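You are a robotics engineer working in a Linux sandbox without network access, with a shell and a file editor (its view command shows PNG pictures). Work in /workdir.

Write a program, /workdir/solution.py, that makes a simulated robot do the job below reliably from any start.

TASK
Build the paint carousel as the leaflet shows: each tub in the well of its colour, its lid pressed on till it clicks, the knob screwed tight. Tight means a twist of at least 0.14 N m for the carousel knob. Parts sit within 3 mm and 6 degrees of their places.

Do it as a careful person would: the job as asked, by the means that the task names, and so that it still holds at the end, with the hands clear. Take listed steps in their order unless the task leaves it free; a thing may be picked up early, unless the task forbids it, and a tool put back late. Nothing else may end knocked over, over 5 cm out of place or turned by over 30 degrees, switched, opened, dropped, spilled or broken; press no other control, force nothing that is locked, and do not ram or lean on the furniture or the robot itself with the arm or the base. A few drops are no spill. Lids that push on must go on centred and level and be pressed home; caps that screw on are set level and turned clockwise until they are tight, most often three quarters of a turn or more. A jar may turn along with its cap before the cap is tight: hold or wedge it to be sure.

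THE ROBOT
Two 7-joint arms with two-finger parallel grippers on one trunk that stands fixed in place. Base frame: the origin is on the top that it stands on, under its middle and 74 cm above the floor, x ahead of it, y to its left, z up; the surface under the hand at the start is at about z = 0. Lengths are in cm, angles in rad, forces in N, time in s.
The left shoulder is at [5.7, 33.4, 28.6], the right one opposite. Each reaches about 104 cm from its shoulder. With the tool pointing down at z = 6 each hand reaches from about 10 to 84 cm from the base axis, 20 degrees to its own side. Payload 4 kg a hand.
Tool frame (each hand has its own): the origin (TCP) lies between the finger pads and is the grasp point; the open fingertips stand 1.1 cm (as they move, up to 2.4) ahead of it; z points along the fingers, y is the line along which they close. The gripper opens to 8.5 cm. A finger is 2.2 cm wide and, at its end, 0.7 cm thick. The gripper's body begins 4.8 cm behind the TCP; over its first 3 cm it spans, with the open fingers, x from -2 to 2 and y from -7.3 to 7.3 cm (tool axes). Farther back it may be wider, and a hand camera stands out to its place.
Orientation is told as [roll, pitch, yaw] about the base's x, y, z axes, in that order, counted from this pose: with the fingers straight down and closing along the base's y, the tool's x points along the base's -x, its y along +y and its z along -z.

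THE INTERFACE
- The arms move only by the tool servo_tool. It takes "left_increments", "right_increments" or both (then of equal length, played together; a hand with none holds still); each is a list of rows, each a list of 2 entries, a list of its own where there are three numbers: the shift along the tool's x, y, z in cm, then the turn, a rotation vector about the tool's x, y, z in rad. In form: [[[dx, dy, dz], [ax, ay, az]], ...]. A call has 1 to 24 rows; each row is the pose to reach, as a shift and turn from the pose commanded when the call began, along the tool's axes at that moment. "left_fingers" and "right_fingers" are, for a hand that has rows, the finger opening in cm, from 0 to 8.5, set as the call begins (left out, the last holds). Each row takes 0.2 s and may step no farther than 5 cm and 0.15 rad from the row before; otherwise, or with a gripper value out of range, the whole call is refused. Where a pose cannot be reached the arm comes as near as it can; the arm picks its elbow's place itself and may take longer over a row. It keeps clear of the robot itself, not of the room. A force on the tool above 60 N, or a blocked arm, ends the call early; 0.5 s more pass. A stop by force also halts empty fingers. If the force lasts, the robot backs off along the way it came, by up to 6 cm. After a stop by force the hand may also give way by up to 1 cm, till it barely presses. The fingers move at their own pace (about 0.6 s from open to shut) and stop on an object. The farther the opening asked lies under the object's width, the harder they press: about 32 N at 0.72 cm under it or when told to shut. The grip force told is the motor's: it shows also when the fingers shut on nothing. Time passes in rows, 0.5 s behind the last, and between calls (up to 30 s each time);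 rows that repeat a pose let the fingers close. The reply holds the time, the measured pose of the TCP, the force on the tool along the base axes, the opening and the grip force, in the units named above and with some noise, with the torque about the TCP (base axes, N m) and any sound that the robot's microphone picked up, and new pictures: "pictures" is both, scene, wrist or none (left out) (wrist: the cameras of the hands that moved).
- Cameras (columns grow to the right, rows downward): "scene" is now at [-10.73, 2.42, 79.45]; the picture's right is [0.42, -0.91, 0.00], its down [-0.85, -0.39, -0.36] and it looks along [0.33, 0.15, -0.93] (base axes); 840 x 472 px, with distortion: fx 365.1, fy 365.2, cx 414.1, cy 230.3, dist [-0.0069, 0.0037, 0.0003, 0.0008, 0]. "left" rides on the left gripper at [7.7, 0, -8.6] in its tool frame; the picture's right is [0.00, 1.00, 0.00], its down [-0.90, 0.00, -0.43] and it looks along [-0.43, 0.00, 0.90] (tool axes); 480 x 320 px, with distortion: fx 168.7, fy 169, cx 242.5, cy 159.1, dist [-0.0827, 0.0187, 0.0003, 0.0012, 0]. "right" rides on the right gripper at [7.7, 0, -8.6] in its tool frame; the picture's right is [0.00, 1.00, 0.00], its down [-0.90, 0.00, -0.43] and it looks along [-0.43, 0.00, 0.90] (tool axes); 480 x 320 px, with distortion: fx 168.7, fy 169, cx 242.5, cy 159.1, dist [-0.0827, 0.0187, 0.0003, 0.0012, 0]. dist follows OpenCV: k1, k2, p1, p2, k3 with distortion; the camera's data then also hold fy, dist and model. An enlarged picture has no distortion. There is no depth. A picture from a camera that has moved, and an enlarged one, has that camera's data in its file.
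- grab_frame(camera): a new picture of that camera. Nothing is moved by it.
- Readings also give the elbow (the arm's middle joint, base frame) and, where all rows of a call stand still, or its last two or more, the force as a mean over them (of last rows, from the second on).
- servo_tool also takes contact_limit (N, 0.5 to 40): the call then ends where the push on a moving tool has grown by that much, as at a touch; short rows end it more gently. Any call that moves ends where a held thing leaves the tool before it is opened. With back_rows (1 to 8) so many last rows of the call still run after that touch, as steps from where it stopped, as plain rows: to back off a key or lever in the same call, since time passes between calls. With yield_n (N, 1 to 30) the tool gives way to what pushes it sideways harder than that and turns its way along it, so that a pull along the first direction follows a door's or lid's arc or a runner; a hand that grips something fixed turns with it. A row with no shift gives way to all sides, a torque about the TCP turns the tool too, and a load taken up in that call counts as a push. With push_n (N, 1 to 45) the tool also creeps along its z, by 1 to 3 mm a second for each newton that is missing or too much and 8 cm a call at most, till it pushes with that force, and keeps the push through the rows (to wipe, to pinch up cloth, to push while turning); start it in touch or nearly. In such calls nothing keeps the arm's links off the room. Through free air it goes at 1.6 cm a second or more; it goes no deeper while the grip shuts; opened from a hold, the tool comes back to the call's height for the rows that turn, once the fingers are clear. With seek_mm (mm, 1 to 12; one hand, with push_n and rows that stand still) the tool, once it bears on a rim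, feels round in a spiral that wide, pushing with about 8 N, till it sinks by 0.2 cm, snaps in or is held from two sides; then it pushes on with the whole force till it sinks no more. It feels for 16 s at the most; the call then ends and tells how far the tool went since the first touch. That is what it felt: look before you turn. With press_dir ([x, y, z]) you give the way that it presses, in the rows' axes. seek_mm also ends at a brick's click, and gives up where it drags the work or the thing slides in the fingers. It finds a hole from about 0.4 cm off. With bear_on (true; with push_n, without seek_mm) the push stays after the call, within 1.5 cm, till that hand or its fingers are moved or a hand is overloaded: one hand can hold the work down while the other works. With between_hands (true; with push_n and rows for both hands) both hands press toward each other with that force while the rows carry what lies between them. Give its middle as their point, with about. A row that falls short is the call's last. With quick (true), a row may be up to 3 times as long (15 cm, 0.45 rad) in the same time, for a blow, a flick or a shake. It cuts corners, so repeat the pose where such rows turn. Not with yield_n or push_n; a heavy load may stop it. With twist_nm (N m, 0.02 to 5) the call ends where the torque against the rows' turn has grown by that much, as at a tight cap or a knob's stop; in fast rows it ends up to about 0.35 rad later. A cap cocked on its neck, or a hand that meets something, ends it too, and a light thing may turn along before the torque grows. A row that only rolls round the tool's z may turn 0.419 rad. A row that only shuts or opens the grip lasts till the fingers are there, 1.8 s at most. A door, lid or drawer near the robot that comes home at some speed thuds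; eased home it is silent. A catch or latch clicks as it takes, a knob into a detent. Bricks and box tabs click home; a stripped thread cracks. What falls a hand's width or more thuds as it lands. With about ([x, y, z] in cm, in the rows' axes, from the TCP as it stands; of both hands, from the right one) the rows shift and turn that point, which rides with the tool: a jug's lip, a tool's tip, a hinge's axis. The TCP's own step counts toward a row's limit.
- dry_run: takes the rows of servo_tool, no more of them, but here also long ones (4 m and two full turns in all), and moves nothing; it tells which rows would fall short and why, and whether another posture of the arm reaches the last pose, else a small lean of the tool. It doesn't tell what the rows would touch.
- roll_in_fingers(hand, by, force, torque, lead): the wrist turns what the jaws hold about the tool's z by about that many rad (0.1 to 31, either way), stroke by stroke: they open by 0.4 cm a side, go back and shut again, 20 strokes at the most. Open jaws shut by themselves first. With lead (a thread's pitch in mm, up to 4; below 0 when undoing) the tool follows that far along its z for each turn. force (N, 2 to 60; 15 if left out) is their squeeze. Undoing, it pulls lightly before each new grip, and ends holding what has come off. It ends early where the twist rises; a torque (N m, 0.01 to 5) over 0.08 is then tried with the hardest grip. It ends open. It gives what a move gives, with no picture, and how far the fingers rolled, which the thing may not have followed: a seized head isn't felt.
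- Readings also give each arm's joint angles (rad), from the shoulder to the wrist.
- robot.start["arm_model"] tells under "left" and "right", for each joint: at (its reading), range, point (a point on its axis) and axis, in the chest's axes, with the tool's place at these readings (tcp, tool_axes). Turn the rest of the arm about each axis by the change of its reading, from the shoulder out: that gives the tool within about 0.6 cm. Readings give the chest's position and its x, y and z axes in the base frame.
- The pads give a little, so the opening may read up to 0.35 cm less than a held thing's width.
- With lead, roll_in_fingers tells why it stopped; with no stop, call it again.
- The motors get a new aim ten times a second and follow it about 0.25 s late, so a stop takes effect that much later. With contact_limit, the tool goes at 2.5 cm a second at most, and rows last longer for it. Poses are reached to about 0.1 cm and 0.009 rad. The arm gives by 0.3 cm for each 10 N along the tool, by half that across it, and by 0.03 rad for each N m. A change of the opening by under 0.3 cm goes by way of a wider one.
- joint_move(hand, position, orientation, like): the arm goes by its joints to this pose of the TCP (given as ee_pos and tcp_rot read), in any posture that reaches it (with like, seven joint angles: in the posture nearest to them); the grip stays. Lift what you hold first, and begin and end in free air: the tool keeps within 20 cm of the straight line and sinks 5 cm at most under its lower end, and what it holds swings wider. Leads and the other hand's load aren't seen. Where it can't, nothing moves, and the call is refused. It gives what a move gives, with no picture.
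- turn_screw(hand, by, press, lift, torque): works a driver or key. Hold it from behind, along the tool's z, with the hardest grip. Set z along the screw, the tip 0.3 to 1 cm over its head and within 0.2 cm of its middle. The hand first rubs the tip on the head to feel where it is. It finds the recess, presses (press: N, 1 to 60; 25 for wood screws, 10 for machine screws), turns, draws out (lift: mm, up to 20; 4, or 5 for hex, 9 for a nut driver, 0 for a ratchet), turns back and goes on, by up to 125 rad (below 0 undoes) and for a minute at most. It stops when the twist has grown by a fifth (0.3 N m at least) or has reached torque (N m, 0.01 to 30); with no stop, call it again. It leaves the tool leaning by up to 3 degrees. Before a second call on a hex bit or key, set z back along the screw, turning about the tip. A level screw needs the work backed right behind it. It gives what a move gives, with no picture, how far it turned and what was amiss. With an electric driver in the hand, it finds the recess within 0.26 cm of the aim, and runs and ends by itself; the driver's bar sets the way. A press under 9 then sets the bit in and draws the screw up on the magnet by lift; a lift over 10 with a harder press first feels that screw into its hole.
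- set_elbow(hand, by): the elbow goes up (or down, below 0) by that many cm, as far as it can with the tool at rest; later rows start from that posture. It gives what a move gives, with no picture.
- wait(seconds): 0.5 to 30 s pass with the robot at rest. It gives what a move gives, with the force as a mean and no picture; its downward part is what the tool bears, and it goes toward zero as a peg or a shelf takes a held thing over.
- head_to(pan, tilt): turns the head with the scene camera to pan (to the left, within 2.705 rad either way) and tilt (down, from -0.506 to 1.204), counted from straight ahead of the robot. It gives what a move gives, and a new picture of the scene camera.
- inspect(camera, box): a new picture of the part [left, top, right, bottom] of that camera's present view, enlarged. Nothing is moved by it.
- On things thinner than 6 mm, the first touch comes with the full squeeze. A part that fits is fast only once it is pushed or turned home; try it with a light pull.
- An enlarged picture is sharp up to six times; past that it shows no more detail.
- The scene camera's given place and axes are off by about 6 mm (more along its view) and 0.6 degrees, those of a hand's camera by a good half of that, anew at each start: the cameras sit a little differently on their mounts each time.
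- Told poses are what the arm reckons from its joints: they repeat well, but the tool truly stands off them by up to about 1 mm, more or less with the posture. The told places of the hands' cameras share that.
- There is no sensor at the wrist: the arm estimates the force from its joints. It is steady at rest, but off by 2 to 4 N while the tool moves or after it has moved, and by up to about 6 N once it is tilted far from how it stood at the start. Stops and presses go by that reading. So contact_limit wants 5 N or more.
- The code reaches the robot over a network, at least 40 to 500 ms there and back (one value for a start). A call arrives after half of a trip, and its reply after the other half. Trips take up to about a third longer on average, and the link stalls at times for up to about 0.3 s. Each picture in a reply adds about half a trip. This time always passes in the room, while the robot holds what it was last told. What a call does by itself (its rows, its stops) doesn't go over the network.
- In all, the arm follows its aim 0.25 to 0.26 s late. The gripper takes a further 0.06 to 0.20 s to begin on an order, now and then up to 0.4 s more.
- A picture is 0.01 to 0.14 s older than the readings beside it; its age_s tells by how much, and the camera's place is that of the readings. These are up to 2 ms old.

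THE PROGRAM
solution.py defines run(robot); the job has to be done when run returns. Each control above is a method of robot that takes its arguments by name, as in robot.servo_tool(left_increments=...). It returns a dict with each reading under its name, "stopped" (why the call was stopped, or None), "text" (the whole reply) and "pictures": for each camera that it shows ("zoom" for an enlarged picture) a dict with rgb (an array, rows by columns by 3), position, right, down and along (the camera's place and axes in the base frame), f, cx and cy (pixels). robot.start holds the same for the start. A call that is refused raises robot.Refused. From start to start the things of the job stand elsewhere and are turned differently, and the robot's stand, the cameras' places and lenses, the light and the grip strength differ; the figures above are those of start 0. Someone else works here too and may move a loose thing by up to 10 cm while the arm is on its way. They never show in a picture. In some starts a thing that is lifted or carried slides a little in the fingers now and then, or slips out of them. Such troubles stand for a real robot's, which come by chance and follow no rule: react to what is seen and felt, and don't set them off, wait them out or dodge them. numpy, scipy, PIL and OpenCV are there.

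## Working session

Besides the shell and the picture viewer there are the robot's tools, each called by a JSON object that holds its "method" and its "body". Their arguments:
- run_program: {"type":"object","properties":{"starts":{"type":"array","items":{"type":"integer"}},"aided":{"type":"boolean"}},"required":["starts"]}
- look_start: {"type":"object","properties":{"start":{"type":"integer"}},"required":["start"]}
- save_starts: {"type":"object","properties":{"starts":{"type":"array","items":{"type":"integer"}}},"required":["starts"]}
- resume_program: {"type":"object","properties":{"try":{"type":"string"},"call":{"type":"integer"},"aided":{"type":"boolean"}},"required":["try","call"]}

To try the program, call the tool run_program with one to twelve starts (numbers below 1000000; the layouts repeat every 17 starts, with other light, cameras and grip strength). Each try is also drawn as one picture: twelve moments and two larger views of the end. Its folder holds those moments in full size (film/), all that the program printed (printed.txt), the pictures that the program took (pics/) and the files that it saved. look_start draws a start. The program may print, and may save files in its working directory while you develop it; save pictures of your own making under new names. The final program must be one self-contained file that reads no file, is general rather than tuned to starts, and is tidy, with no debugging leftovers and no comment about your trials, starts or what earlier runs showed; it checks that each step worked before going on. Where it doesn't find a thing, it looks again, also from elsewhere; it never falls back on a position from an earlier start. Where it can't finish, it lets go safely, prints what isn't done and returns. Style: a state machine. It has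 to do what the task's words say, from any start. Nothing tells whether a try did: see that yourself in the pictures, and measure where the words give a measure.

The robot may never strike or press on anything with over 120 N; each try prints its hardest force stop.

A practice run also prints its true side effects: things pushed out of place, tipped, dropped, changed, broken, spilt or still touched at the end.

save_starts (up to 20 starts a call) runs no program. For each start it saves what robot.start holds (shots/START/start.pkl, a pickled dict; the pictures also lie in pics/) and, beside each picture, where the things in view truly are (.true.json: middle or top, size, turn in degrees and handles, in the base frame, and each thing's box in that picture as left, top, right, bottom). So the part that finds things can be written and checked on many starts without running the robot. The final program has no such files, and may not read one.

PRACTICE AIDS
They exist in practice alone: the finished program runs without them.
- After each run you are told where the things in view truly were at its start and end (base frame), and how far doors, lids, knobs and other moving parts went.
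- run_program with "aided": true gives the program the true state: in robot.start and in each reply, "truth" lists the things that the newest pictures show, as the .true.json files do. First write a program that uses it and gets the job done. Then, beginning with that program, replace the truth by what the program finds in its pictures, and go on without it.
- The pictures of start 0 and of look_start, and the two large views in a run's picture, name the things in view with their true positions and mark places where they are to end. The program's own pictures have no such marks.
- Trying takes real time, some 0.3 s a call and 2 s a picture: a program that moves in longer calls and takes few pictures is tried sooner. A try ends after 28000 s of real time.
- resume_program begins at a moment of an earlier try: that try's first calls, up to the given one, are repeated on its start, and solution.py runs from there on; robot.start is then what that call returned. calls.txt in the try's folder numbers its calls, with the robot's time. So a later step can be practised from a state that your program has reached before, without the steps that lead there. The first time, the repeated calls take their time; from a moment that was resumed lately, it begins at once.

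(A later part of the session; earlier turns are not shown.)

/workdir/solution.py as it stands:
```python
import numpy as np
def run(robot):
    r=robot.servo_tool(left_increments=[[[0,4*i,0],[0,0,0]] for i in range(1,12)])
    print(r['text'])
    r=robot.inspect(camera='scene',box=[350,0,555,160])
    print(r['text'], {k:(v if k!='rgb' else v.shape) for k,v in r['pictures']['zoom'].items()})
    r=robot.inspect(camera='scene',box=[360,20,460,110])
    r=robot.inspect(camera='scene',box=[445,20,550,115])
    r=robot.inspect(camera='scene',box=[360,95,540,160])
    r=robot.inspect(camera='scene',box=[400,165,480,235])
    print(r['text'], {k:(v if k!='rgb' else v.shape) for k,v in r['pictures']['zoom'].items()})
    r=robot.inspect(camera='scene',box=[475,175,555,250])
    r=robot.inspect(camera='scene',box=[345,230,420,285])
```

{"method": "run_program", "body": {"starts": [3], "aided": true}}

```text
start 3: the program ran to its end; ended at 6 s after 8 calls; force stops 0; side effects: none; picture: runs/002_start3/film.png
truly, at the start (base frame, cm): carousel foot middle [35.8, 3.7, 5.5], turned 145.0 degrees; bearing ring middle [15.4, 18.1, 0.6], turned 111.0 degrees; carousel turntable middle [37.6, 23.9, 2.7], turned -1.0 degrees; red paint tub middle [31.9, -31.4, 1.9], turned 96.0 degrees; yellow paint tub middle [39.9, -10.9, 2.8], turned 120.0 degrees; green paint tub middle [29.0, -18.5, 2.8], turned -17.0 degrees; blue paint tub middle [15.8, -25.3, 1.9], turned 46.0 degrees; purple paint tub middle [44.1, -30.8, 1.9], turned 128.0 degrees; carrying grip middle [20.8, 9.4, 1.8], turned -36.0 degrees; red tub lid middle [10.0, -13.8, 0.6], turned -157.0 degrees; yellow tub lid middle [37.6, -19.1, 1.5], turned 9.0 degrees; green tub lid middle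 [61.7, -21.0, 0.6], turned -130.0 degrees; blue tub lid middle [32.2, -10.7, 1.5], turned -56.0 degrees; purple tub lid middle [48.8, -2.1, 0.6], turned 121.0 degrees; carousel knob middle [28.2, 44.0, 0.9], turned 64.0 degrees; yellow painting shirt middle [38.9, -43.0, 3.3], its own corners (two of the hem, then the upper outer ends) [[30.5, -43.9, 0.2], [37.5, -42.6, 0.1], [43.4, -52.7, 0.1], [32.9, -35.6, 0.1]], the middle of its top edge [47.6, -45.6, 0.2], 21% lying open
truly, at the end (base frame, cm): carousel foot middle [35.8, 3.7, 5.5], turned 145.0 degrees; bearing ring middle [15.4, 18.1, 0.6], turned 111.0 degrees; carousel turntable middle [37.6, 23.9, 2.7], turned -1.0 degrees; red paint tub middle [31.9, -31.4, 1.9], turned 96.0 degrees; yellow paint tub middle [39.9, -10.9, 2.8], turned 120.0 degrees; green paint tub middle [29.0, -18.5, 2.8], turned -17.0 degrees; blue paint tub middle [15.8, -25.3, 1.9], turned 46.0 degrees; purple paint tub middle [44.1, -30.8, 1.9], turned 128.0 degrees; carrying grip middle [20.8, 9.4, 1.8], turned -36.0 degrees; red tub lid middle [10.0, -13.8, 0.6], turned -157.0 degrees; yellow tub lid middle [37.6, -19.1, 1.5], turned 9.0 degrees; green tub lid middle [61.7, -21.0, 0.6], turned -130.0 degrees; blue tub lid middle [32.2, -10.7, 1.5], turned -56.0 degrees; purple tub lid middle [48.8, -2.1, 0.6], turned 121.0 degrees; carousel knob middle [28.2, 44.0, 0.9], turned 64.0 degrees; yellow painting shirt middle [38.9, -43.0, 3.3], its own corners (two of the hem, then the upper outer ends) [[30.5, -43.9, 0.2], [37.5, -42.6, 0.1], [43.4, -52.7, 0.1], [32.9, -35.6, 0.1]], the middle of its top edge [47.6, -45.6, 0.2], 21% lying open
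time: 3.5
left_ee_pos: [45.71, 38.81, 36.96]
left_tcp_rot: [-0.002, 0.0, 0.002]
left_wrist_force: [0.2, 0.5, 1.7]
left_wrist_torque: [-0.07, 0.03, 0.04]
left_opening: 8.53
left_grasp_force: 0.0
left_joint angles: [-0.757, 0.309, -0.853, 1.4, 0.23, 1.538, 3.061]
left_elbow: [14.4, 42.0, 68.8]
right_ee_pos: [51.99, -46.85, 30.39]
right_tcp_rot: [-0.002, 0.0, 0.002]
right_wrist_force: [-1.5, 0.7, 0.7]
right_wrist_torque: [-0.14, -0.22, 0.01]
right_opening: 8.53
right_grasp_force: 0.0
right_joint angles: [0.283, 0.534, 0.988, 1.358, -0.44, 1.477, -2.463]
right_elbow: [27.21, -27.7, 64.51]
left joints allow a turn about the tool's z of: [0.0, -6.283]
chest position: [-0.01, 0.02, 28.57]
chest axes: [[1.0, 0.0001, 0.0], [-0.0001, 1.0, 0.0], [0.0, 0.0, 1.0]]
head pan, tilt: [0.171, 1.126]
2.95 times; it has an f, cx and cy of its own {'position': array([-9.72,  1.09, 79.9 ]), 'right': array([ 0.1697, -0.9855,  0.    ]), 'down': array([-0.8898, -0.1532, -0.43  ]), 'along': array([ 0.4237,  0.073 , -0.9028]), 'f': 1106.1, 'cx': 306.6, 'cy': 682.1, 'age_s': 0.043, 'rgb': (475, 840, 3)}
6.77 times; it has an f, cx and cy of its own {'position': array([-9.71,  1.09, 79.9 ]), 'right': array([ 0.1696, -0.9855,  0.    ]), 'down': array([-0.8898, -0.1532, -0.43  ]), 'along': array([ 0.4237,  0.0729, -0.9028]), 'f': 2536.1, 'cx': 244.5, 'cy': 442.5, 'age_s': 0.045, 'rgb': (475, 840, 3)}
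```

```bash
cd /workdir; ls -R runs/002_start3 | head -60; cat runs/002_start3/calls.txt; python3 -c "
from PIL import Image
import glob
fs=sorted(glob.glob('runs/002_start3/pics/*zoom*.png'))
print(fs)
W=Image.new('RGB',(840*2,475*2))
for i,f in enumerate(fs[:4]): W.paste(Image.open(f),((i%2)*840,(i//2)*475))
W.save('pics/a.png')
W=Image.new('RGB',(840*2,475*2))
for i,f in enumerate(fs[4:]): W.paste(Image.open(f),((i%2)*840,(i//2)*475))
W.save('pics/b.png')
"
```

```text
runs/002_start3:
calls.txt
film
film.png
pics
printed.txt
solution.py

runs/002_start3/film:
00_0s.png
01_0s.png
02_0s.png
03_5s.png
04_5s.png
05_5s.png
06_5s.png
07_5s.png
08_5s.png
09_6s.png
10_6s.png
11_6s.png

runs/002_start3/pics:
000_left.json
000_left.png
000_right.json
000_right.png
000_scene.json
000_scene.png
002_zoom.json
002_zoom.png
003_zoom.json
003_zoom.png
004_zoom.json
004_zoom.png
005_zoom.json
005_zoom.png
006_zoom.json
006_zoom.png
007_zoom.json
007_zoom.png
009_zoom.json
009_zoom.png
1 3.5 s servo_tool
2 3.7 s inspect
3 4.0 s inspect
4 4.3 s inspect
5 4.5 s inspect
6 4.8 s inspect
7 5.1 s inspect
8 5.3 s inspect
['runs/002_start3/pics/002_zoom.png', 'runs/002_start3/pics/003_zoom.png', 'runs/002_start3/pics/004_zoom.png', 'runs/002_start3/pics/005_zoom.png', 'runs/002_start3/pics/006_zoom.png', 'runs/002_start3/pics/007_zoom.png', 'runs/002_start3/pics/009_zoom.png']
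```

View /workdir/pics/a.png

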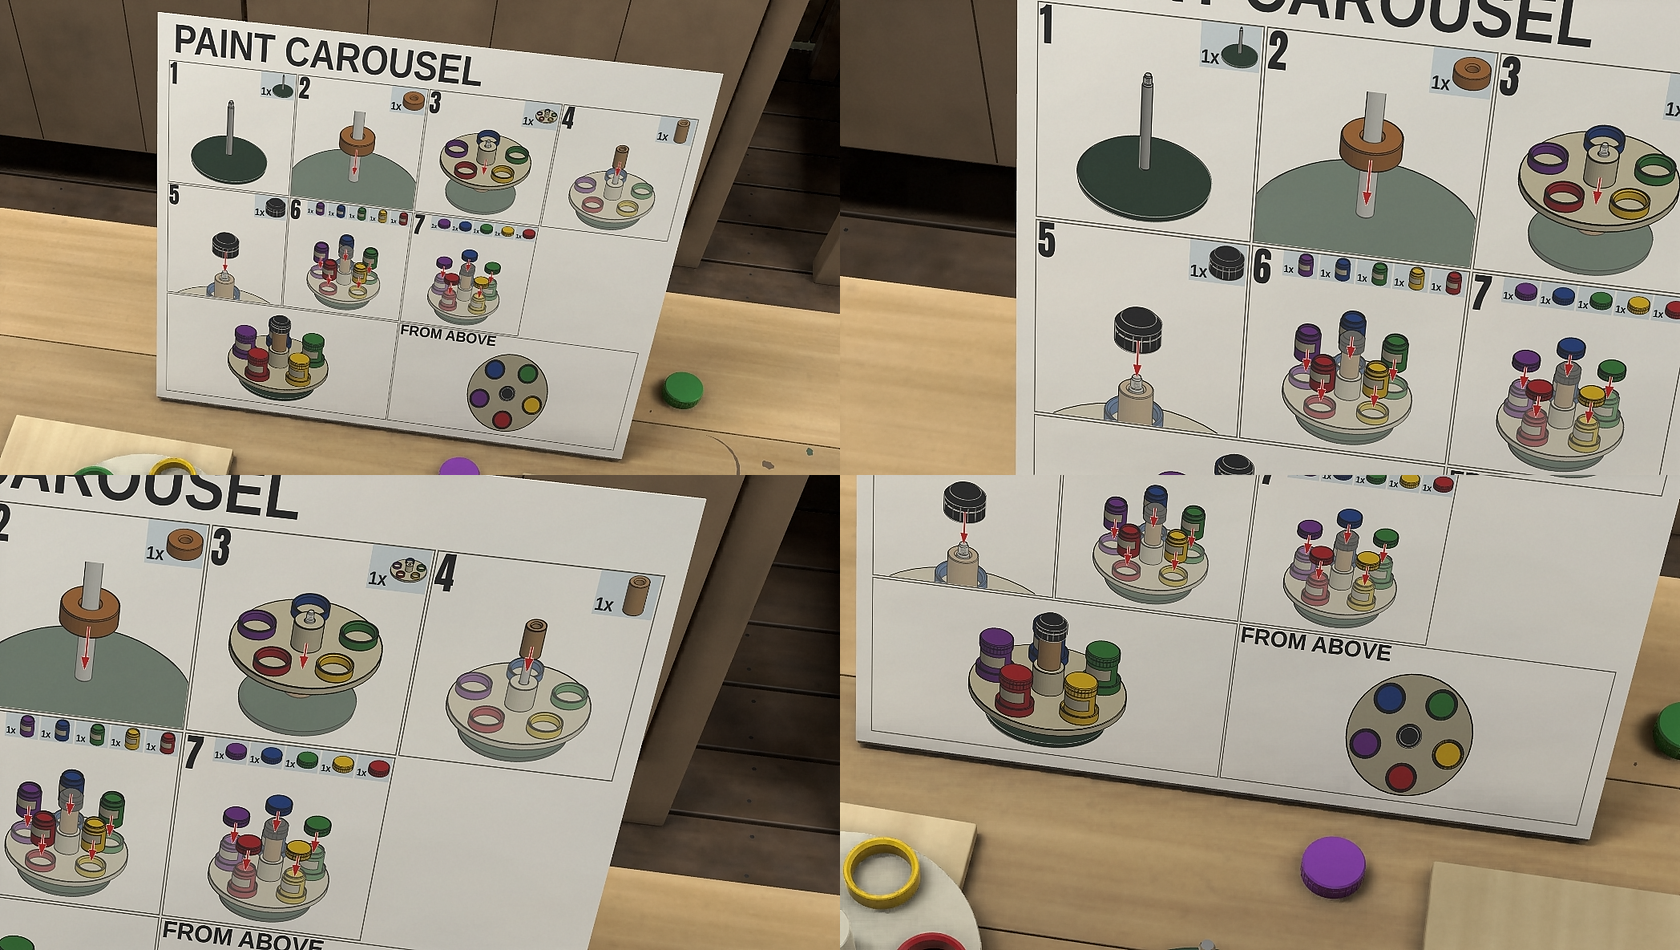

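View /workdir/pics/b.png

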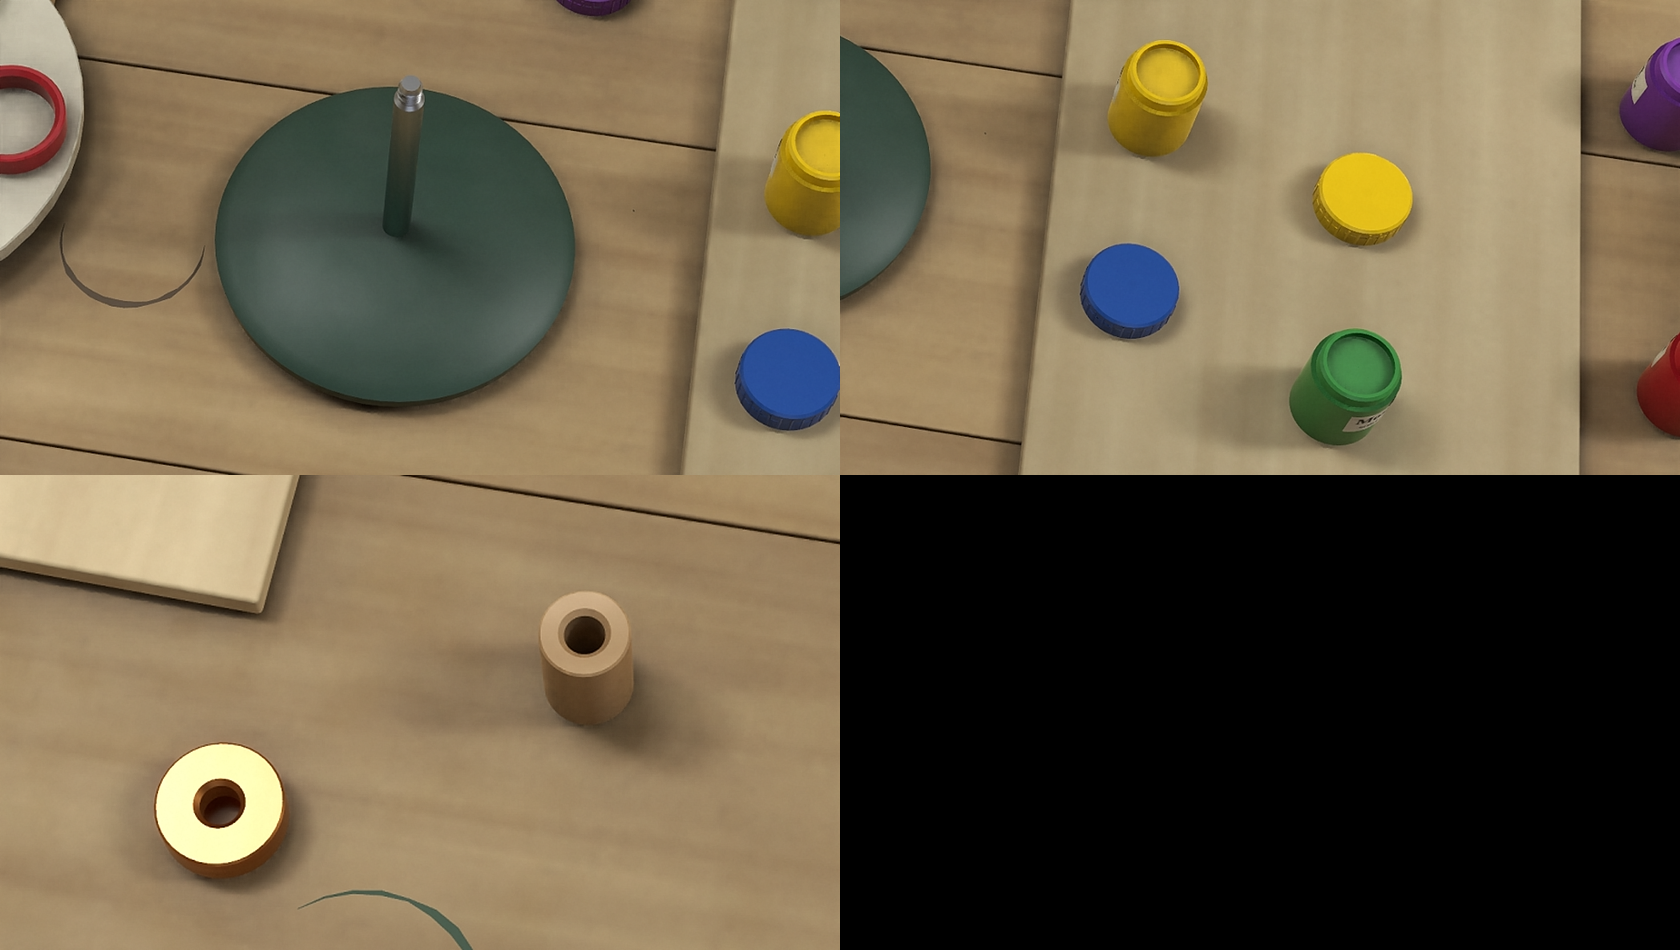

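```bash
cd /workdir; python3 -c "
import pickle,numpy as np
from scipy.spatial.transform import Rotation as Ro
np.set_printoptions(precision=4,suppress=True,linewidth=200)
R0=np.diag([-1.,1,-1])
for s in range(17):
  d=pickle.load(open(f'shots/{s}/start.pkl','rb'))
  for h in ('left','right'):
    R=Ro.from_euler('xyz',d[h+'_tcp_rot']).as_matrix()@R0; p=np.array(d[h+'_ee_pos']); c=d['pictures'][h]
    if s<5: print(s,h,p,d[h+'_tcp_rot'],R.T@(c['position']-p),R.T@c['along'],c['f'],d[h+'_joint angles'])
    else: print(s,h,p,c['f'],d[h+'_joint angles'])
"; cat runs/002_start3/pics/002_zoom.json
```

```text
0 left [40.29 22.17 34.36] [0.0, 0.0, 0.0] [ 7.51  0.11 -8.63] [-0.4306 -0.001   0.9026] 168.7 [-0.696, 0.48, -1.522, 1.588, 0.48, 1.532, 2.302]
0 right [45.17 -8.51 30.65] [0.0, 0.0, 0.0] [ 7.66 -0.1  -8.58] [-0.43   -0.0009  0.9029] 168.7 [0.29, 0.407, -0.407, 1.382, 0.161, 1.384, 2.445]
1 left [36.52  9.13 33.56] [0.0, -0.002, 0.0] [ 7.8127 -0.01   -8.6556] [-0.4294 -0.0005  0.9031] 168.7 [0.379, 0.206, -0.353, 1.55, 0.073, 1.398, 2.403]
1 right [ 45.38 -29.88  30.45] [-0.002, -0.002, 0.002] [ 7.6326  0.0581 -8.6154] [-0.4287  0.      0.9035] 168.7 [-0.784, 0.56, -1.391, 1.59, 0.555, 1.459, 2.498]
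2 left [43.81 14.08 32.37] [0.0, 0.0, -0.002] [ 7.51   0.015 -8.63 ] [-0.43   -0.0005  0.9028] 168.7 [-0.073, 0.368, -0.775, 1.463, 0.258, 1.417, 2.435]
2 right [ 37.88 -26.06  33.95] [-0.002, 0.0, 0.0] [ 7.69   -0.0972 -8.5798] [-0.4306  0.0002  0.9026] 168.7 [2.126, -0.539, 1.309, 1.74, 0.52, 1.559, 2.274]
3 left [45.67 -5.18 36.9 ] [0.0, 0.002, 0.002] [ 7.5974 -0.0748 -8.6348] [-0.4316  0.      0.902 ] 168.7 [0.817, 0.606, 0.127, 0.817, -0.073, 1.724, 2.417]
3 right [ 51.98 -46.87  30.41] [-0.002, -0.001, 0.002] [ 7.7715 -0.0516 -8.5877] [-0.4309  0.0004  0.9024] 168.7 [0.283, 0.532, 0.988, 1.36, -0.44, 1.477, -2.463]
4 left [37.95 25.98 37.38] [0.0, 0.0, 0.002] [ 7.6502 -0.1147 -8.63  ] [-0.4285 -0.0015  0.9036] 168.7 [-0.002, 0.04, -0.225, 1.604, 0.009, 1.497, 2.918]
4 right [36.94 -7.16 34.71] [0.0, 0.0, 0.0] [ 7.75  0.   -8.6 ] [-0.4289 -0.0014  0.9034] 168.7 [0.518, 0.229, -0.227, 1.473, 0.052, 1.445, 2.396]
5 left [42.35 17.96 36.01] 168.7 [-0.072, 0.243, -0.604, 1.454, 0.136, 1.489, 2.611]
5 right [ 40.27 -22.23  38.  ] 168.7 [-0.661, 0.328, -1.328, 1.484, 0.319, 1.574, 2.491]
6 left [42.98 16.33 34.64] 168.7 [-0.295, 0.394, -1.065, 1.449, 0.344, 1.499, 2.381]
6 right [ 41.47 -19.87  34.65] 168.7 [-0.522, 0.382, -1.251, 1.529, 0.363, 1.492, 2.407]
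7 left [33.89 16.4  39.33] 168.7 [0.339, 0.03, -0.201, 1.552, 0.005, 1.559, 2.602]
7 right [ 36.25 -10.07  35.47] 168.7 [0.361, 0.18, -0.347, 1.518, 0.061, 1.456, 2.429]
8 left [42.46 17.56 30.38] 168.7 [-0.286, 0.356, -0.948, 1.593, 0.295, 1.344, 2.445]
8 right [ 47.24 -26.9   28.94] 168.7 [-0.649, 0.621, -1.356, 1.56, 0.611, 1.454, 2.402]
9 left [42.97 16.4  29.81] 168.7 [-0.204, 0.365, -0.873, 1.581, 0.284, 1.33, 2.436]
9 right [ 48.41 -24.69  31.39] 168.7 [-0.478, 0.494, -1.073, 1.454, 0.435, 1.45, 2.546]
10 left [44.31 31.47 33.24] 168.7 [2.171, -0.599, 1.51, 1.607, 0.597, 1.573, 2.47]
10 right [37.6  -1.19 29.74] 168.7 [0.75, 0.349, -0.051, 1.461, 0.017, 1.332, 2.339]
11 left [45.27 30.06 34.04] 168.7 [-0.773, 0.48, -1.328, 1.499, 0.466, 1.524, 2.594]
11 right [ 44.8  -10.38  29.36] 168.7 [0.14, 0.41, -0.579, 1.456, 0.225, 1.342, 2.41]
12 left [42.63 17.28 37.18] 168.7 [-0.328, 0.363, -1.073, 1.398, 0.318, 1.564, 2.423]
12 right [ 33.3  -17.54  39.32] 168.7 [0.504, -0.002, -0.005, 1.585, 0.0, 1.559, 2.63]
13 left [35.12 13.6  38.08] 168.7 [0.195, 0.106, -0.44, 1.52, 0.045, 1.524, 2.506]
13 right [ 47.94 -25.62  31.19] 168.7 [-0.586, 0.585, -1.299, 1.477, 0.562, 1.499, 2.436]
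14 left [33.43 17.2  36.87] 168.7 [0.454, 0.01, -0.065, 1.651, 0.0, 1.48, 2.623]
14 right [ 44.18 -12.72  31.22] 168.7 [0.026, 0.375, -0.67, 1.463, 0.234, 1.384, 2.436]
15 left [35.89 11.3  35.47] 168.7 [0.304, 0.157, -0.382, 1.546, 0.059, 1.449, 2.452]
15 right [ 37.3  -26.89  38.45] 168.7 [2.04, -0.473, 1.26, 1.627, 0.45, 1.66, 2.368]
16 left [36.53  8.95 37.25] 168.7 [0.429, 0.195, -0.297, 1.44, 0.056, 1.517, 2.417]
16 right [ 40.62 -21.58  36.69] 168.7 [-0.625, 0.342, -1.302, 1.51, 0.33, 1.538, 2.468]
{"position": [-9.72, 1.09, 79.9], "right": [0.1697, -0.9855, 0.0], "down": [-0.8898, -0.1532, -0.43], "along": [0.4237, 0.073, -0.9028], "f": 1106.1, "cx": 306.6, "cy": 682.1, "age_s": 0.043}
```

View /workdir/runs/002_start3/film.png

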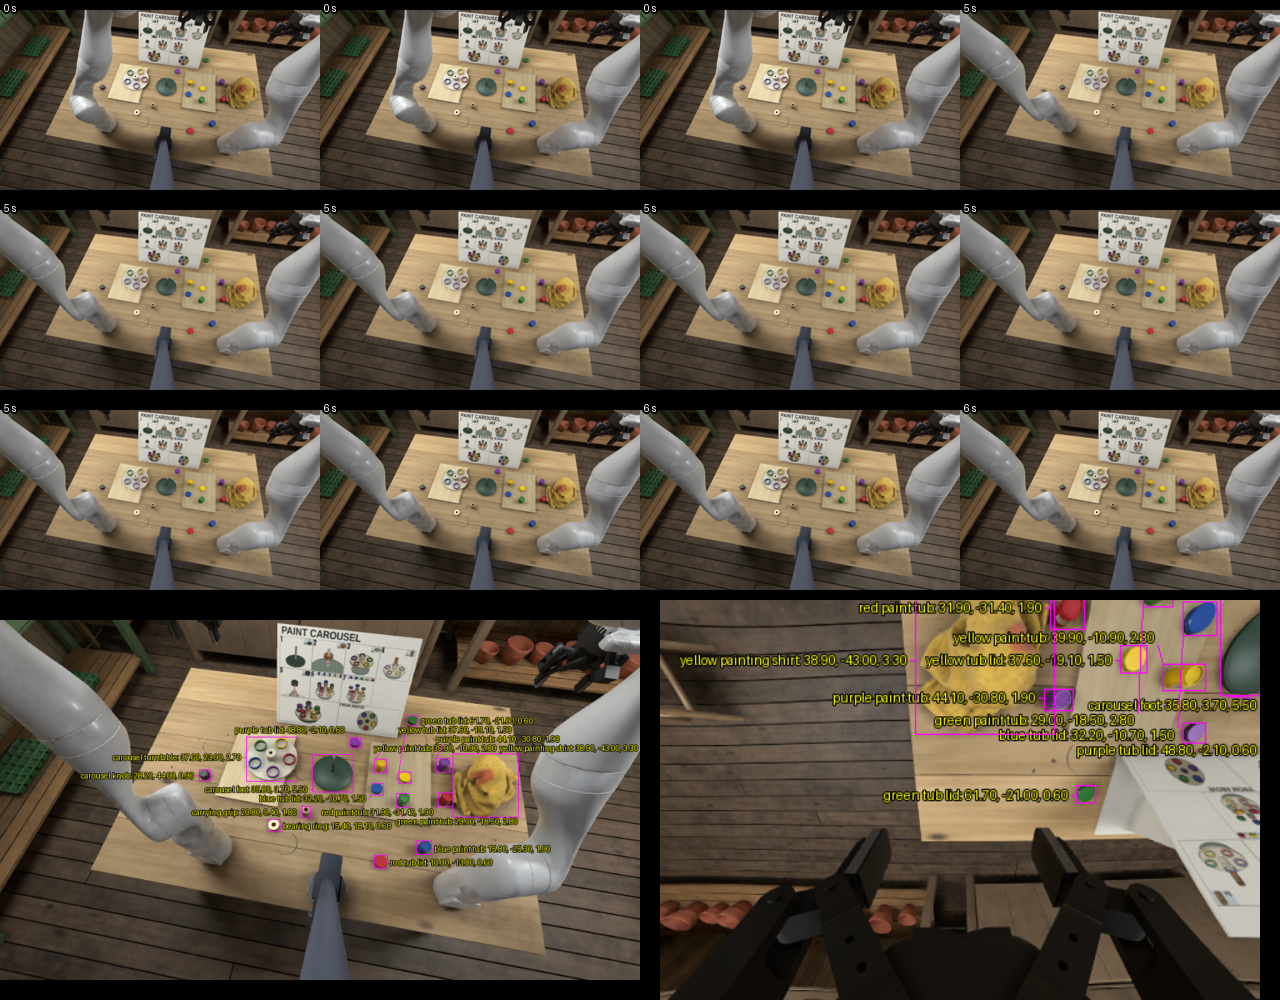

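```bash
mkdir -p /workdir/dev; cd /workdir; cat > dev/probe.py <<'E'
import numpy as np, pickle, os, time
from scipy.spatial.transform import Rotation as Ro
np.set_printoptions(precision=3,suppress=True,linewidth=200)
R0=np.diag([-1.,1,-1])
def rot(yaw,pitch=0):
    return Ro.from_euler('xyz',[0,pitch,yaw]).as_matrix()@R0
class H:
    def __init__(s,robot,name):
        s.robot,s.n=robot,name; s.take(robot.start); s.cp,s.cR=s.p,s.R
    def take(s,r):
        s.r=r; s.p=np.array(r[s.n+'_ee_pos']); s.R=Ro.from_euler('xyz',r[s.n+'_tcp_rot']).as_matrix()@R0; s.q=np.array(r[s.n+'_joint angles'])
    def go(s,p,R=None,fingers=None,step=4,**k):
        R=s.cR if R is None else R; p=np.array(p,float)
        while True:
            d=s.cR.T@(p-s.cp); w=Ro.from_matrix(s.cR.T@R).as_rotvec()
            n=int(max(1,np.ceil(np.linalg.norm(d)/step),np.ceil(np.linalg.norm(w)/.14)))
            m=min(n,24)
            rows=[[list(d*i/n),list(w*i/n)] for i in range(1,m+1)]
            a={s.n+'_increments':rows}
            if fingers is not None: a[s.n+'_fingers']=fingers
            r=s.robot.servo_tool(**a,**k); s.take(r)
            s.cp,s.cR=s.cp+s.cR@d*m/n,s.cR@Ro.from_rotvec(w*m/n).as_matrix()
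            print('go',s.n,p,'err',s.p-s.cp,Ro.from_matrix(s.R@s.cR.T).as_rotvec(),'q',s.q,'t',r['time'],r['stopped'],r[s.n+'_wrist_force'],r[s.n+'_opening'])
            if r['stopped']: s.cp,s.cR=s.p,s.R; return r
            if m==n: return r
    def zoom(s,pt,half,tag):
        c=s.R.T@(np.array(pt)-s.p)-[7.7,0,-8.6]
        z=c@[-.43,0,.903]; u=242.5+168.7*c[1]/z; v=159+169*(c@[-.903,0,-.43])/z
        h=max(27,half*169/z)
        box=[int(max(0,u-1.5*h)),int(max(0,v-h)),int(min(480,u+1.5*h)),int(min(320,v+h))]
        t=time.time()
        r=s.robot.inspect(camera=s.n,box=box)
        print(tag,box,r['text'],r['pictures']['zoom']['rgb'].shape,time.time()-t)
        pickle.dump(dict(pic=r['pictures']['zoom'],p=s.p,R=s.R,truth=r.get('truth')),open(tag+'.pkl','wb'))
        return r
E
cat dev/probe.py > solution.py; cat >> solution.py <<'E'
def run(robot):
    print(os.getcwd())
    T={t['name']:np.array(t['centre']) for t in robot.start['truth']}
    L=H(robot,'left')
    r=robot.dry_run(left_increments=[[[0,0,0],[0,0,-1.]],[[0,0,0],[0,0,-3.]],[[0,-40,0],[0,0,-3.]]]); print({k:v for k,v in r.items() if k!='truth'})
    r=robot.dry_run(left_increments=[[[0,0,0],[0,0,1.]],[[0,0,0],[0,0,2.]]]); print({k:v for k,v in r.items() if k!='truth'})
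    r=robot.dry_run(left_increments=[[[5,0,0],[0,0,0]]]); print({k:v for k,v in r.items() if k!='truth'})
    L.go([35.8,3.7,30],rot(0.3))
    r=robot.inspect(camera='left',box=[0,0,480,320]); print(list(r.keys()), r['text'],{k:(v if k!='rgb' else v.shape) for k,v in r['pictures']['zoom'].items()})
    L.go([35.8,3.7,18],rot(0.3))
    L.zoom([35.8,3.7,3],9,'foot0'); L.zoom([35.8,3.7,11],2,'post0')
    L.go([35.8,3.7,18],rot(1.8))
    L.zoom([35.8,3.7,3],9,'foot1'); L.zoom([35.8,3.7,11],2,'post1')
    L.go([35.8,3.7,18],rot(3.3))
    L.zoom([35.8,3.7,3],9,'foot2'); L.zoom([35.8,3.7,11],2,'post2')
    L.go([35.8,3.7,18],rot(1.8))
    for n,half in (('yellow paint tub',3),('blue tub lid',3),('carrying grip',3),('carousel turntable',10),('carousel knob',3)):
        c=T[n]; tag=n.split()[-1]
        L.go([c[0],c[1],18],rot(1.5))
        L.go([c[0],c[1],c[2]+9],rot(1.5))
        L.zoom(c,half,tag+'0')
        L.go([c[0],c[1],c[2]+9],rot(3))
        L.zoom(c,half,tag+'1')
        L.go([c[0],c[1],18],rot(1.5))
    L.go([30,10,20],rot(1.5))
    r=robot.joint_move(hand='left',position=[30,5,30],orientation=[0,0,1.0],like=[0.8,0.2,0,1.6,0,1.3,1.0]); print(r['text'])
E
```

```text
(no output)
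```

{"method": "run_program", "body": {"starts": [3], "aided": true}}

```text
start 3: the program ran to its end; ended at 65 s after 47 calls; force stops 0; side effects: none; picture: runs/003_start3/film.png
truly, at the start (base frame, cm): carousel foot middle [35.8, 3.7, 5.5], turned 145.0 degrees; bearing ring middle [15.4, 18.1, 0.6], turned 111.0 degrees; carousel turntable middle [37.6, 23.9, 2.7], turned -1.0 degrees; red paint tub middle [31.9, -31.4, 1.9], turned 96.0 degrees; yellow paint tub middle [39.9, -10.9, 2.8], turned 120.0 degrees; green paint tub middle [29.0, -18.5, 2.8], turned -17.0 degrees; blue paint tub middle [15.8, -25.3, 1.9], turned 46.0 degrees; purple paint tub middle [44.1, -30.8, 1.9], turned 128.0 degrees; carrying grip middle [20.8, 9.4, 1.8], turned -36.0 degrees; red tub lid middle [10.0, -13.8, 0.6], turned -157.0 degrees; yellow tub lid middle [37.6, -19.1, 1.5], turned 9.0 degrees; green tub lid middle [61.7, -21.0, 0.6], turned -130.0 degrees; blue tub lid middle [32.2, -10.7, 1.5], turned -56.0 degrees; purple tub lid middle [48.8, -2.1, 0.6], turned 121.0 degrees; carousel knob middle [28.2, 44.0, 0.9], turned 64.0 degrees; yellow painting shirt middle [38.9, -43.0, 3.3], its own corners (two of the hem, then the upper outer ends) [[30.5, -43.9, 0.2], [37.5, -42.6, 0.1], [43.4, -52.7, 0.1], [32.9, -35.6, 0.1]], the middle of its top edge [47.6, -45.6, 0.2], 21% lying open
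truly, at the end (base frame, cm): carousel foot middle [35.8, 3.7, 5.5], turned 145.0 degrees; bearing ring middle [15.4, 18.1, 0.6], turned 111.0 degrees; carousel turntable middle [37.6, 23.9, 2.7], turned -1.0 degrees; red paint tub middle [31.9, -31.4, 1.9], turned 96.0 degrees; yellow paint tub middle [39.9, -10.9, 2.8], turned 120.0 degrees; green paint tub middle [29.0, -18.5, 2.8], turned -17.0 degrees; blue paint tub middle [15.8, -25.3, 1.9], turned 46.0 degrees; purple paint tub middle [44.1, -30.8, 1.9], turned 128.0 degrees; carrying grip middle [20.8, 9.4, 1.8], turned -36.0 degrees; red tub lid middle [10.0, -13.8, 0.6], turned -157.0 degrees; yellow tub lid middle [37.6, -19.1, 1.5], turned 9.0 degrees; green tub lid middle [61.7, -21.0, 0.6], turned -130.0 degrees; blue tub lid middle [32.2, -10.7, 1.5], turned -56.0 degrees; purple tub lid middle [48.8, -2.1, 0.6], turned 121.0 degrees; carousel knob middle [28.2, 44.0, 0.9], turned 64.0 degrees; yellow painting shirt middle [38.9, -43.0, 3.3], its own corners (two of the hem, then the upper outer ends) [[30.5, -43.9, 0.2], [37.5, -42.6, 0.1], [43.4, -52.7, 0.1], [32.9, -35.6, 0.1]], the middle of its top edge [47.6, -45.6, 0.2], 21% lying open
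6  0.272  0.826  2.086 -0.257  0.885  1.67 ] t 42.8 None [-2.2, 1.3, 0.5] 8.53
go left [37.6 23.9 11.7] err [ 0.03  0.05 -0.03] [ 0.003 -0.    -0.003] q [ 0.822  0.407  0.709  2.182 -0.412  0.688  1.815] t 43.9 None [0.6, 2.6, 1.7] 8.53
turntable0 [110, 64, 375, 241] 1.69 times; it has an f, cx and cy of its own (320, 480, 3) 0.48499178886413574
go left [37.6 23.9 11.7] err [ 0.05  0.02 -0.05] [-0.    -0.    -0.002] q [ 1.094  0.559  1.147  2.19  -0.707  0.836  0.649] t 47.0 None [-0.7, 0.4, 2.0] 8.53
turntable1 [110, 66, 374, 242] 1.70 times; it has an f, cx and cy of its own (320, 480, 3) 0.5490338802337646
go left [37.6 23.9 18. ] err [ 0.12 -0.03  0.  ] [-0.003 -0.005 -0.001] q [ 0.984  0.278  0.876  2.093 -0.279  0.883  1.693] t 50.2 None [-0.5, 1.1, -0.8] 8.53
go left [28.2 44.  18. ] err [ 0.05 -0.04 -0.02] [-0.003 -0.004  0.003] q [ 0.548  0.044  1.075  2.309 -0.059  0.81   2.206] t 52.2 None [-0.3, 0.2, 1.4] 8.53
go left [28.2 44.   9.9] err [0.11 0.04 0.02] [ 0.001 -0.002  0.001] q [ 0.215  0.335  0.852  2.445 -0.515  0.529  2.704] t 53.5 None [0.9, 1.1, 1.6] 8.53
knob0 [203, 126, 284, 180] 5.87 times; it has an f, cx and cy of its own (320, 480, 3) 0.48941802978515625
go left [28.2 44.   9.9] err [0.16 0.01 0.05] [ 0.     0.002 -0.001] q [ 0.49   0.52   1.306  2.449 -0.81   0.723  1.588] t 56.6 None [0.2, 2.6, 1.1] 8.53
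knob1 [202, 127, 283, 181] 5.88 times; it has an f, cx and cy of its own (320, 480, 3) 0.8327023983001709
go left [28.2 44.  18. ] err [ 0.12  0.02 -0.01] [ 0.003  0.002 -0.004] q [ 0.691  0.059  1.23   2.309 -0.073  0.813  2.234] t 59.8 None [-0.7, 0.9, 0.7] 8.53
go left [30. 10. 20.] err [ 0.02 -0.05 -0.04] [ 0.002 -0.    -0.001] q [ 1.262  0.211  0.595  2.037 -0.145  0.935  1.052] t 62.6 None [0.4, 1.7, 2.4] 8.53
time: 65.2
left_ee_pos: [30.01, 5.0, 29.99]
left_tcp_rot: [-0.004, -0.002, 0.998]
left_wrist_force: [-0.5, 0.9, 0.3]
left_wrist_torque: [-0.26, 0.06, -0.05]
left_opening: 8.53
left_grasp_force: 0.0
left_joint angles: [0.792, 0.162, -0.08, 1.705, 0.017, 1.271, 1.267]
left_elbow: [11.11, 28.52, 70.11]
right_ee_pos: [51.97, -46.88, 30.4]
right_tcp_rot: [-0.002, 0.0, 0.002]
right_wrist_force: [0.6, -0.5, 0.5]
right_wrist_torque: [0.04, 0.19, -0.08]
right_opening: 8.53
right_grasp_force: 0.0
right_joint angles: [0.283, 0.532, 0.988, 1.36, -0.44, 1.477, -2.463]
right_elbow: [27.2, -27.7, 64.5]
chest position: [-0.01, 0.02, 28.57]
chest axes: [[1.0, 0.0, 0.0], [0.0, 1.0, 0.0], [0.0, 0.0, 1.0]]
head pan, tilt: [0.171, 1.126]
```

```bash
cd /workdir; head -32 runs/003_start3/printed.txt | cut -c1-700; ls runs/003_start3; cat > dev/mont.py <<'E'
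import sys,glob
from PIL import Image, ImageDraw
def mont(fs,out,cols=3,scale=1):
    ims=[Image.open(f).convert('RGB') if isinstance(f,str) else Image.fromarray(f) for f in fs]
    if scale!=1: ims=[i.resize((int(i.width*scale),int(i.height*scale)),Image.LANCZOS) for i in ims]
    w=max(i.width for i in ims);h=max(i.height for i in ims)
    W=Image.new('RGB',(w*cols,h*((len(ims)+cols-1)//cols)))
    for k,(i,f) in enumerate(zip(ims,fs)):
        if isinstance(f,str): ImageDraw.Draw(i).text((3,3),f.split('/')[-1],fill=(255,0,255))
        W.paste(i,((k%cols)*w,(k//cols)*h))
    W.save(out)
if __name__=='__main__':
    mont(sys.argv[4:],sys.argv[1],int(sys.argv[2]),float(sys.argv[3]))
E
python3 dev/mont.py pics/a.png 4 1 $(ls runs/003_start3/pics/*zoom.png | sed '7d')
```

```text
/workdir/runs/003_start3
{'stopped': None, 'text': 'left hand would fall short: row 3 (row 3: joint 6 at its end (1 is at the shoulder); short by 30.7 cm and 0.0 rad; no clear posture reaches the last pose from here)', 'left hand would fall short': 'row 3 (row 3: joint 6 at its end (1 is at the shoulder); short by 30.7 cm and 0.0 rad; no clear posture reaches the last pose from here)', 'pictures': {}}
{'stopped': None, 'text': 'left hand would fall short: row 2 (row 2: joint 6, 7 at its end (1 is at the shoulder); short by 0.2 cm and 0.768 rad; another posture of the arm reaches the last pose)', 'left hand would fall short': 'row 2 (row 2: joint 6, 7 at its end (1 is at the shoulder); short by 0.2 cm and 0.768 rad; another posture of the arm reaches the last pose)', 'pictures': {}}
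{'stopped': None, 'text': 'every row is in reach', 'every row is in reach': '', 'pictures': {}}
go left [35.8  3.7 30. ] err [-0.01 -0.01 -0.01] [ 0.001 -0.002 -0.003] q [ 0.887  0.272  0.148  1.564 -0.038  1.309  2.11 ] t 2.2 None [0.3, 0.6, -0.3] 8.53
['stopped', 'text', '0.91 times; it has an f, cx and cy of its own', 'truth', 'pictures'] 0.91 times; it has an f, cx and cy of its own {'position': array([28.54,  1.34, 38.59]), 'right': array([-0.291,  0.957,  0.001]), 'down': array([0.863, 0.262, 0.433]), 'along': array([ 0.414,  0.127, -0.901]), 'f': 153.4, 'cx': 243.7, 'cy': 159.3, 'age_s': 0.024, 'rgb': (320, 480, 3)}
go left [35.8  3.7 18. ] err [0.02 0.   0.01] [ 0.003 -0.001 -0.005] q [ 0.894  0.398  0.161  1.801 -0.073  0.949  2.145] t 3.7 None [-0.4, -0.1, 2.2] 8.53
foot0 [149, 74, 334, 198] 2.48 times; it has an f, cx and cy of its own (320, 480, 3) 0.5535924434661865
post0 [201, 134, 282, 188] 5.89 times; it has an f, cx and cy of its own (320, 480, 3) 0.457622766494751
go left [35.8  3.7 18. ] err [0.06 0.02 0.04] [0.001 0.002 0.003] q [ 1.131  0.421  0.497  1.808 -0.237  0.974  0.803] t 7.2 None [0.0, 0.6, 1.2] 8.53
foot1 [150, 75, 335, 198] 2.48 times; it has an f, cx and cy of its own (320, 480, 3) 0.8385288715362549
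post1 [202, 134, 283, 188] 5.88 times; it has an f, cx and cy of its own (320, 480, 3) 0.4613614082336426
go left [35.8  3.7 18. ] err [0.05 0.02 0.04] [-0.002 -0.002 -0.002] q [ 1.401  0.508  0.913  1.822 -0.463  1.038 -0.466] t 10.5 None [-1.2, 1.3, 0.1] 8.53
foot2 [149, 75, 334, 199] 2.48 times; it has an f, cx and cy of its own (320, 480, 3) 0.5137195587158203
post2 [201, 134, 282, 188] 5.89 times; it has an f, cx and cy of its own (320, 480, 3) 0.5284342765808105
go left [35.8  3.7 18. ] err [ 0.03 -0.05  0.02] [ 0.003 -0.004 -0.002] q [ 1.136  0.419  0.494  1.812 -0.23   0.967  0.798] t 13.9 None [0.1, 2.0, 1.5] 8.53
go left [ 39.9 -10.9  18. ] err [-0.05 -0.02 -0.02] [ 0.004 -0.001 -0.006] q [ 1.134  0.7    0.412  1.3   -0.278  1.197  0.937] t 15.3 None [-1.1, 1.3, 1.8] 8.53
go left [ 39.9 -10.9  11.8] err [ 0.03 -0.02 -0.02] [-0.002 -0.001 -0.004] q [ 1.119  0.768  0.374  1.386 -0.298  1.042  0.956] t 16.6 None [-0.1, 1.1, 1.2] 8.53
tub0 [202, 126, 283, 180] 5.88 times; it has an f, cx and cy of its own (320, 480, 3) 0.43390321731567383
go left [ 39.9 -10.9  11.8] err [0.   0.03 0.03] [-0.003 -0.002 -0.   ] q [ 1.306  0.838  0.745  1.398 -0.592  1.131 -0.335] t 19.7 None [1.0, 1.4, 1.6] 8.53
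tub1 [202, 126, 283, 180] 5.88 times; it has an f, cx and cy of its own (320, 480, 3) 0.7841312885284424
go left [ 39.9 -10.9  18. ] err [0.02 0.02 0.03] [-0.001 -0.002 -0.001] q [ 1.133  0.698  0.41   1.304 -0.279  1.194  0.935] t 22.8 None [0.2, 1.2, 0.1] 8.53
go left [ 32.2 -10.7  18. ] err [-0.04  0.02  0.04] [-0.001 -0.004  0.001] q [ 1.29   0.599  0.426  1.492 -0.26   1.103  0.827] t 23.9 None [0.8, 0.5, 0.4] 8.53
go left [ 32.2 -10.7  10.5] err [ 0.07 -0.02 -0.04] [0.    0.    0.003] q [ 1.255  0.7    0.372  1.58  -0.297  0.92   0.857] t 25.0 None [0.2, 1.6, 0.3] 8.53
lid0 [202, 126, 283, 180] 5.88 times; it has an f, cx and cy of its own (320, 480, 3) 0.7526736259460449
go left [ 32.2 -10.7  10.5] err [ 0.03  0.02 -0.07] [-0.001  0.    -0.   ] q [ 1.485  0.785  0.78   1.593 -0.623  1.025 -0.377] t 28.2 None [-1.7, 0.9, 0.3] 8.53
lid1 [202, 127, 283, 181] 5.88 times; it has an f, cx and cy of its own (320, 480, 3) 0.42988038063049316
go left [ 32.2 -10.7  18. ] err [-0.01 -0.04  0.09] [-0.    -0.004 -0.001] q [ 1.304  0.604  0.449  1.489 -0.276  1.11   0.841] t 31.4 None [-0.7, 1.5, -0.1] 8.53
go left [20.8  9.4 18. ] err [ 0.03  0.05 -0.04] [-0.002 -0.005  0.003] q [ 1.412  0.11   0.447  2.222 -0.061  0.817  0.714] t 33.4 None [0.2, -0.3, 1.0] 8.53
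go left [20.8  9.4 10.8] err [ 0.07  0.02 -0.07] [ 0.004 -0.003  0.003] q [ 1.367  0.304  0.44   2.335 -0.239  0.545  0.901] t 34.5 None [-1.8, 1.3, 2.0] 8.53
grip0 [202, 126, 283, 180] 5.88 times; it has an f, cx and cy of its own (320, 480, 3) 0.44676709175109863
go left [20.8  9.4 10.8] err [0.07 0.03 0.02] [-0.002 -0.002  0.002] q [ 1.689  0.367  0.874  2.347 -0.503  0.611 -0.288] t 37.6 None [-1.3, 1.0, 0.0] 8.53
calls.txt
film
film.png
foot0.pkl
foot1.pkl
foot2.pkl
grip0.pkl
grip1.pkl
knob0.pkl
knob1.pkl
lid0.pkl
lid1.pkl
pics
post0.pkl
post1.pkl
post2.pkl
printed.txt
solution.py
tub0.pkl
tub1.pkl
turntable0.pkl
turntable1.pkl
```

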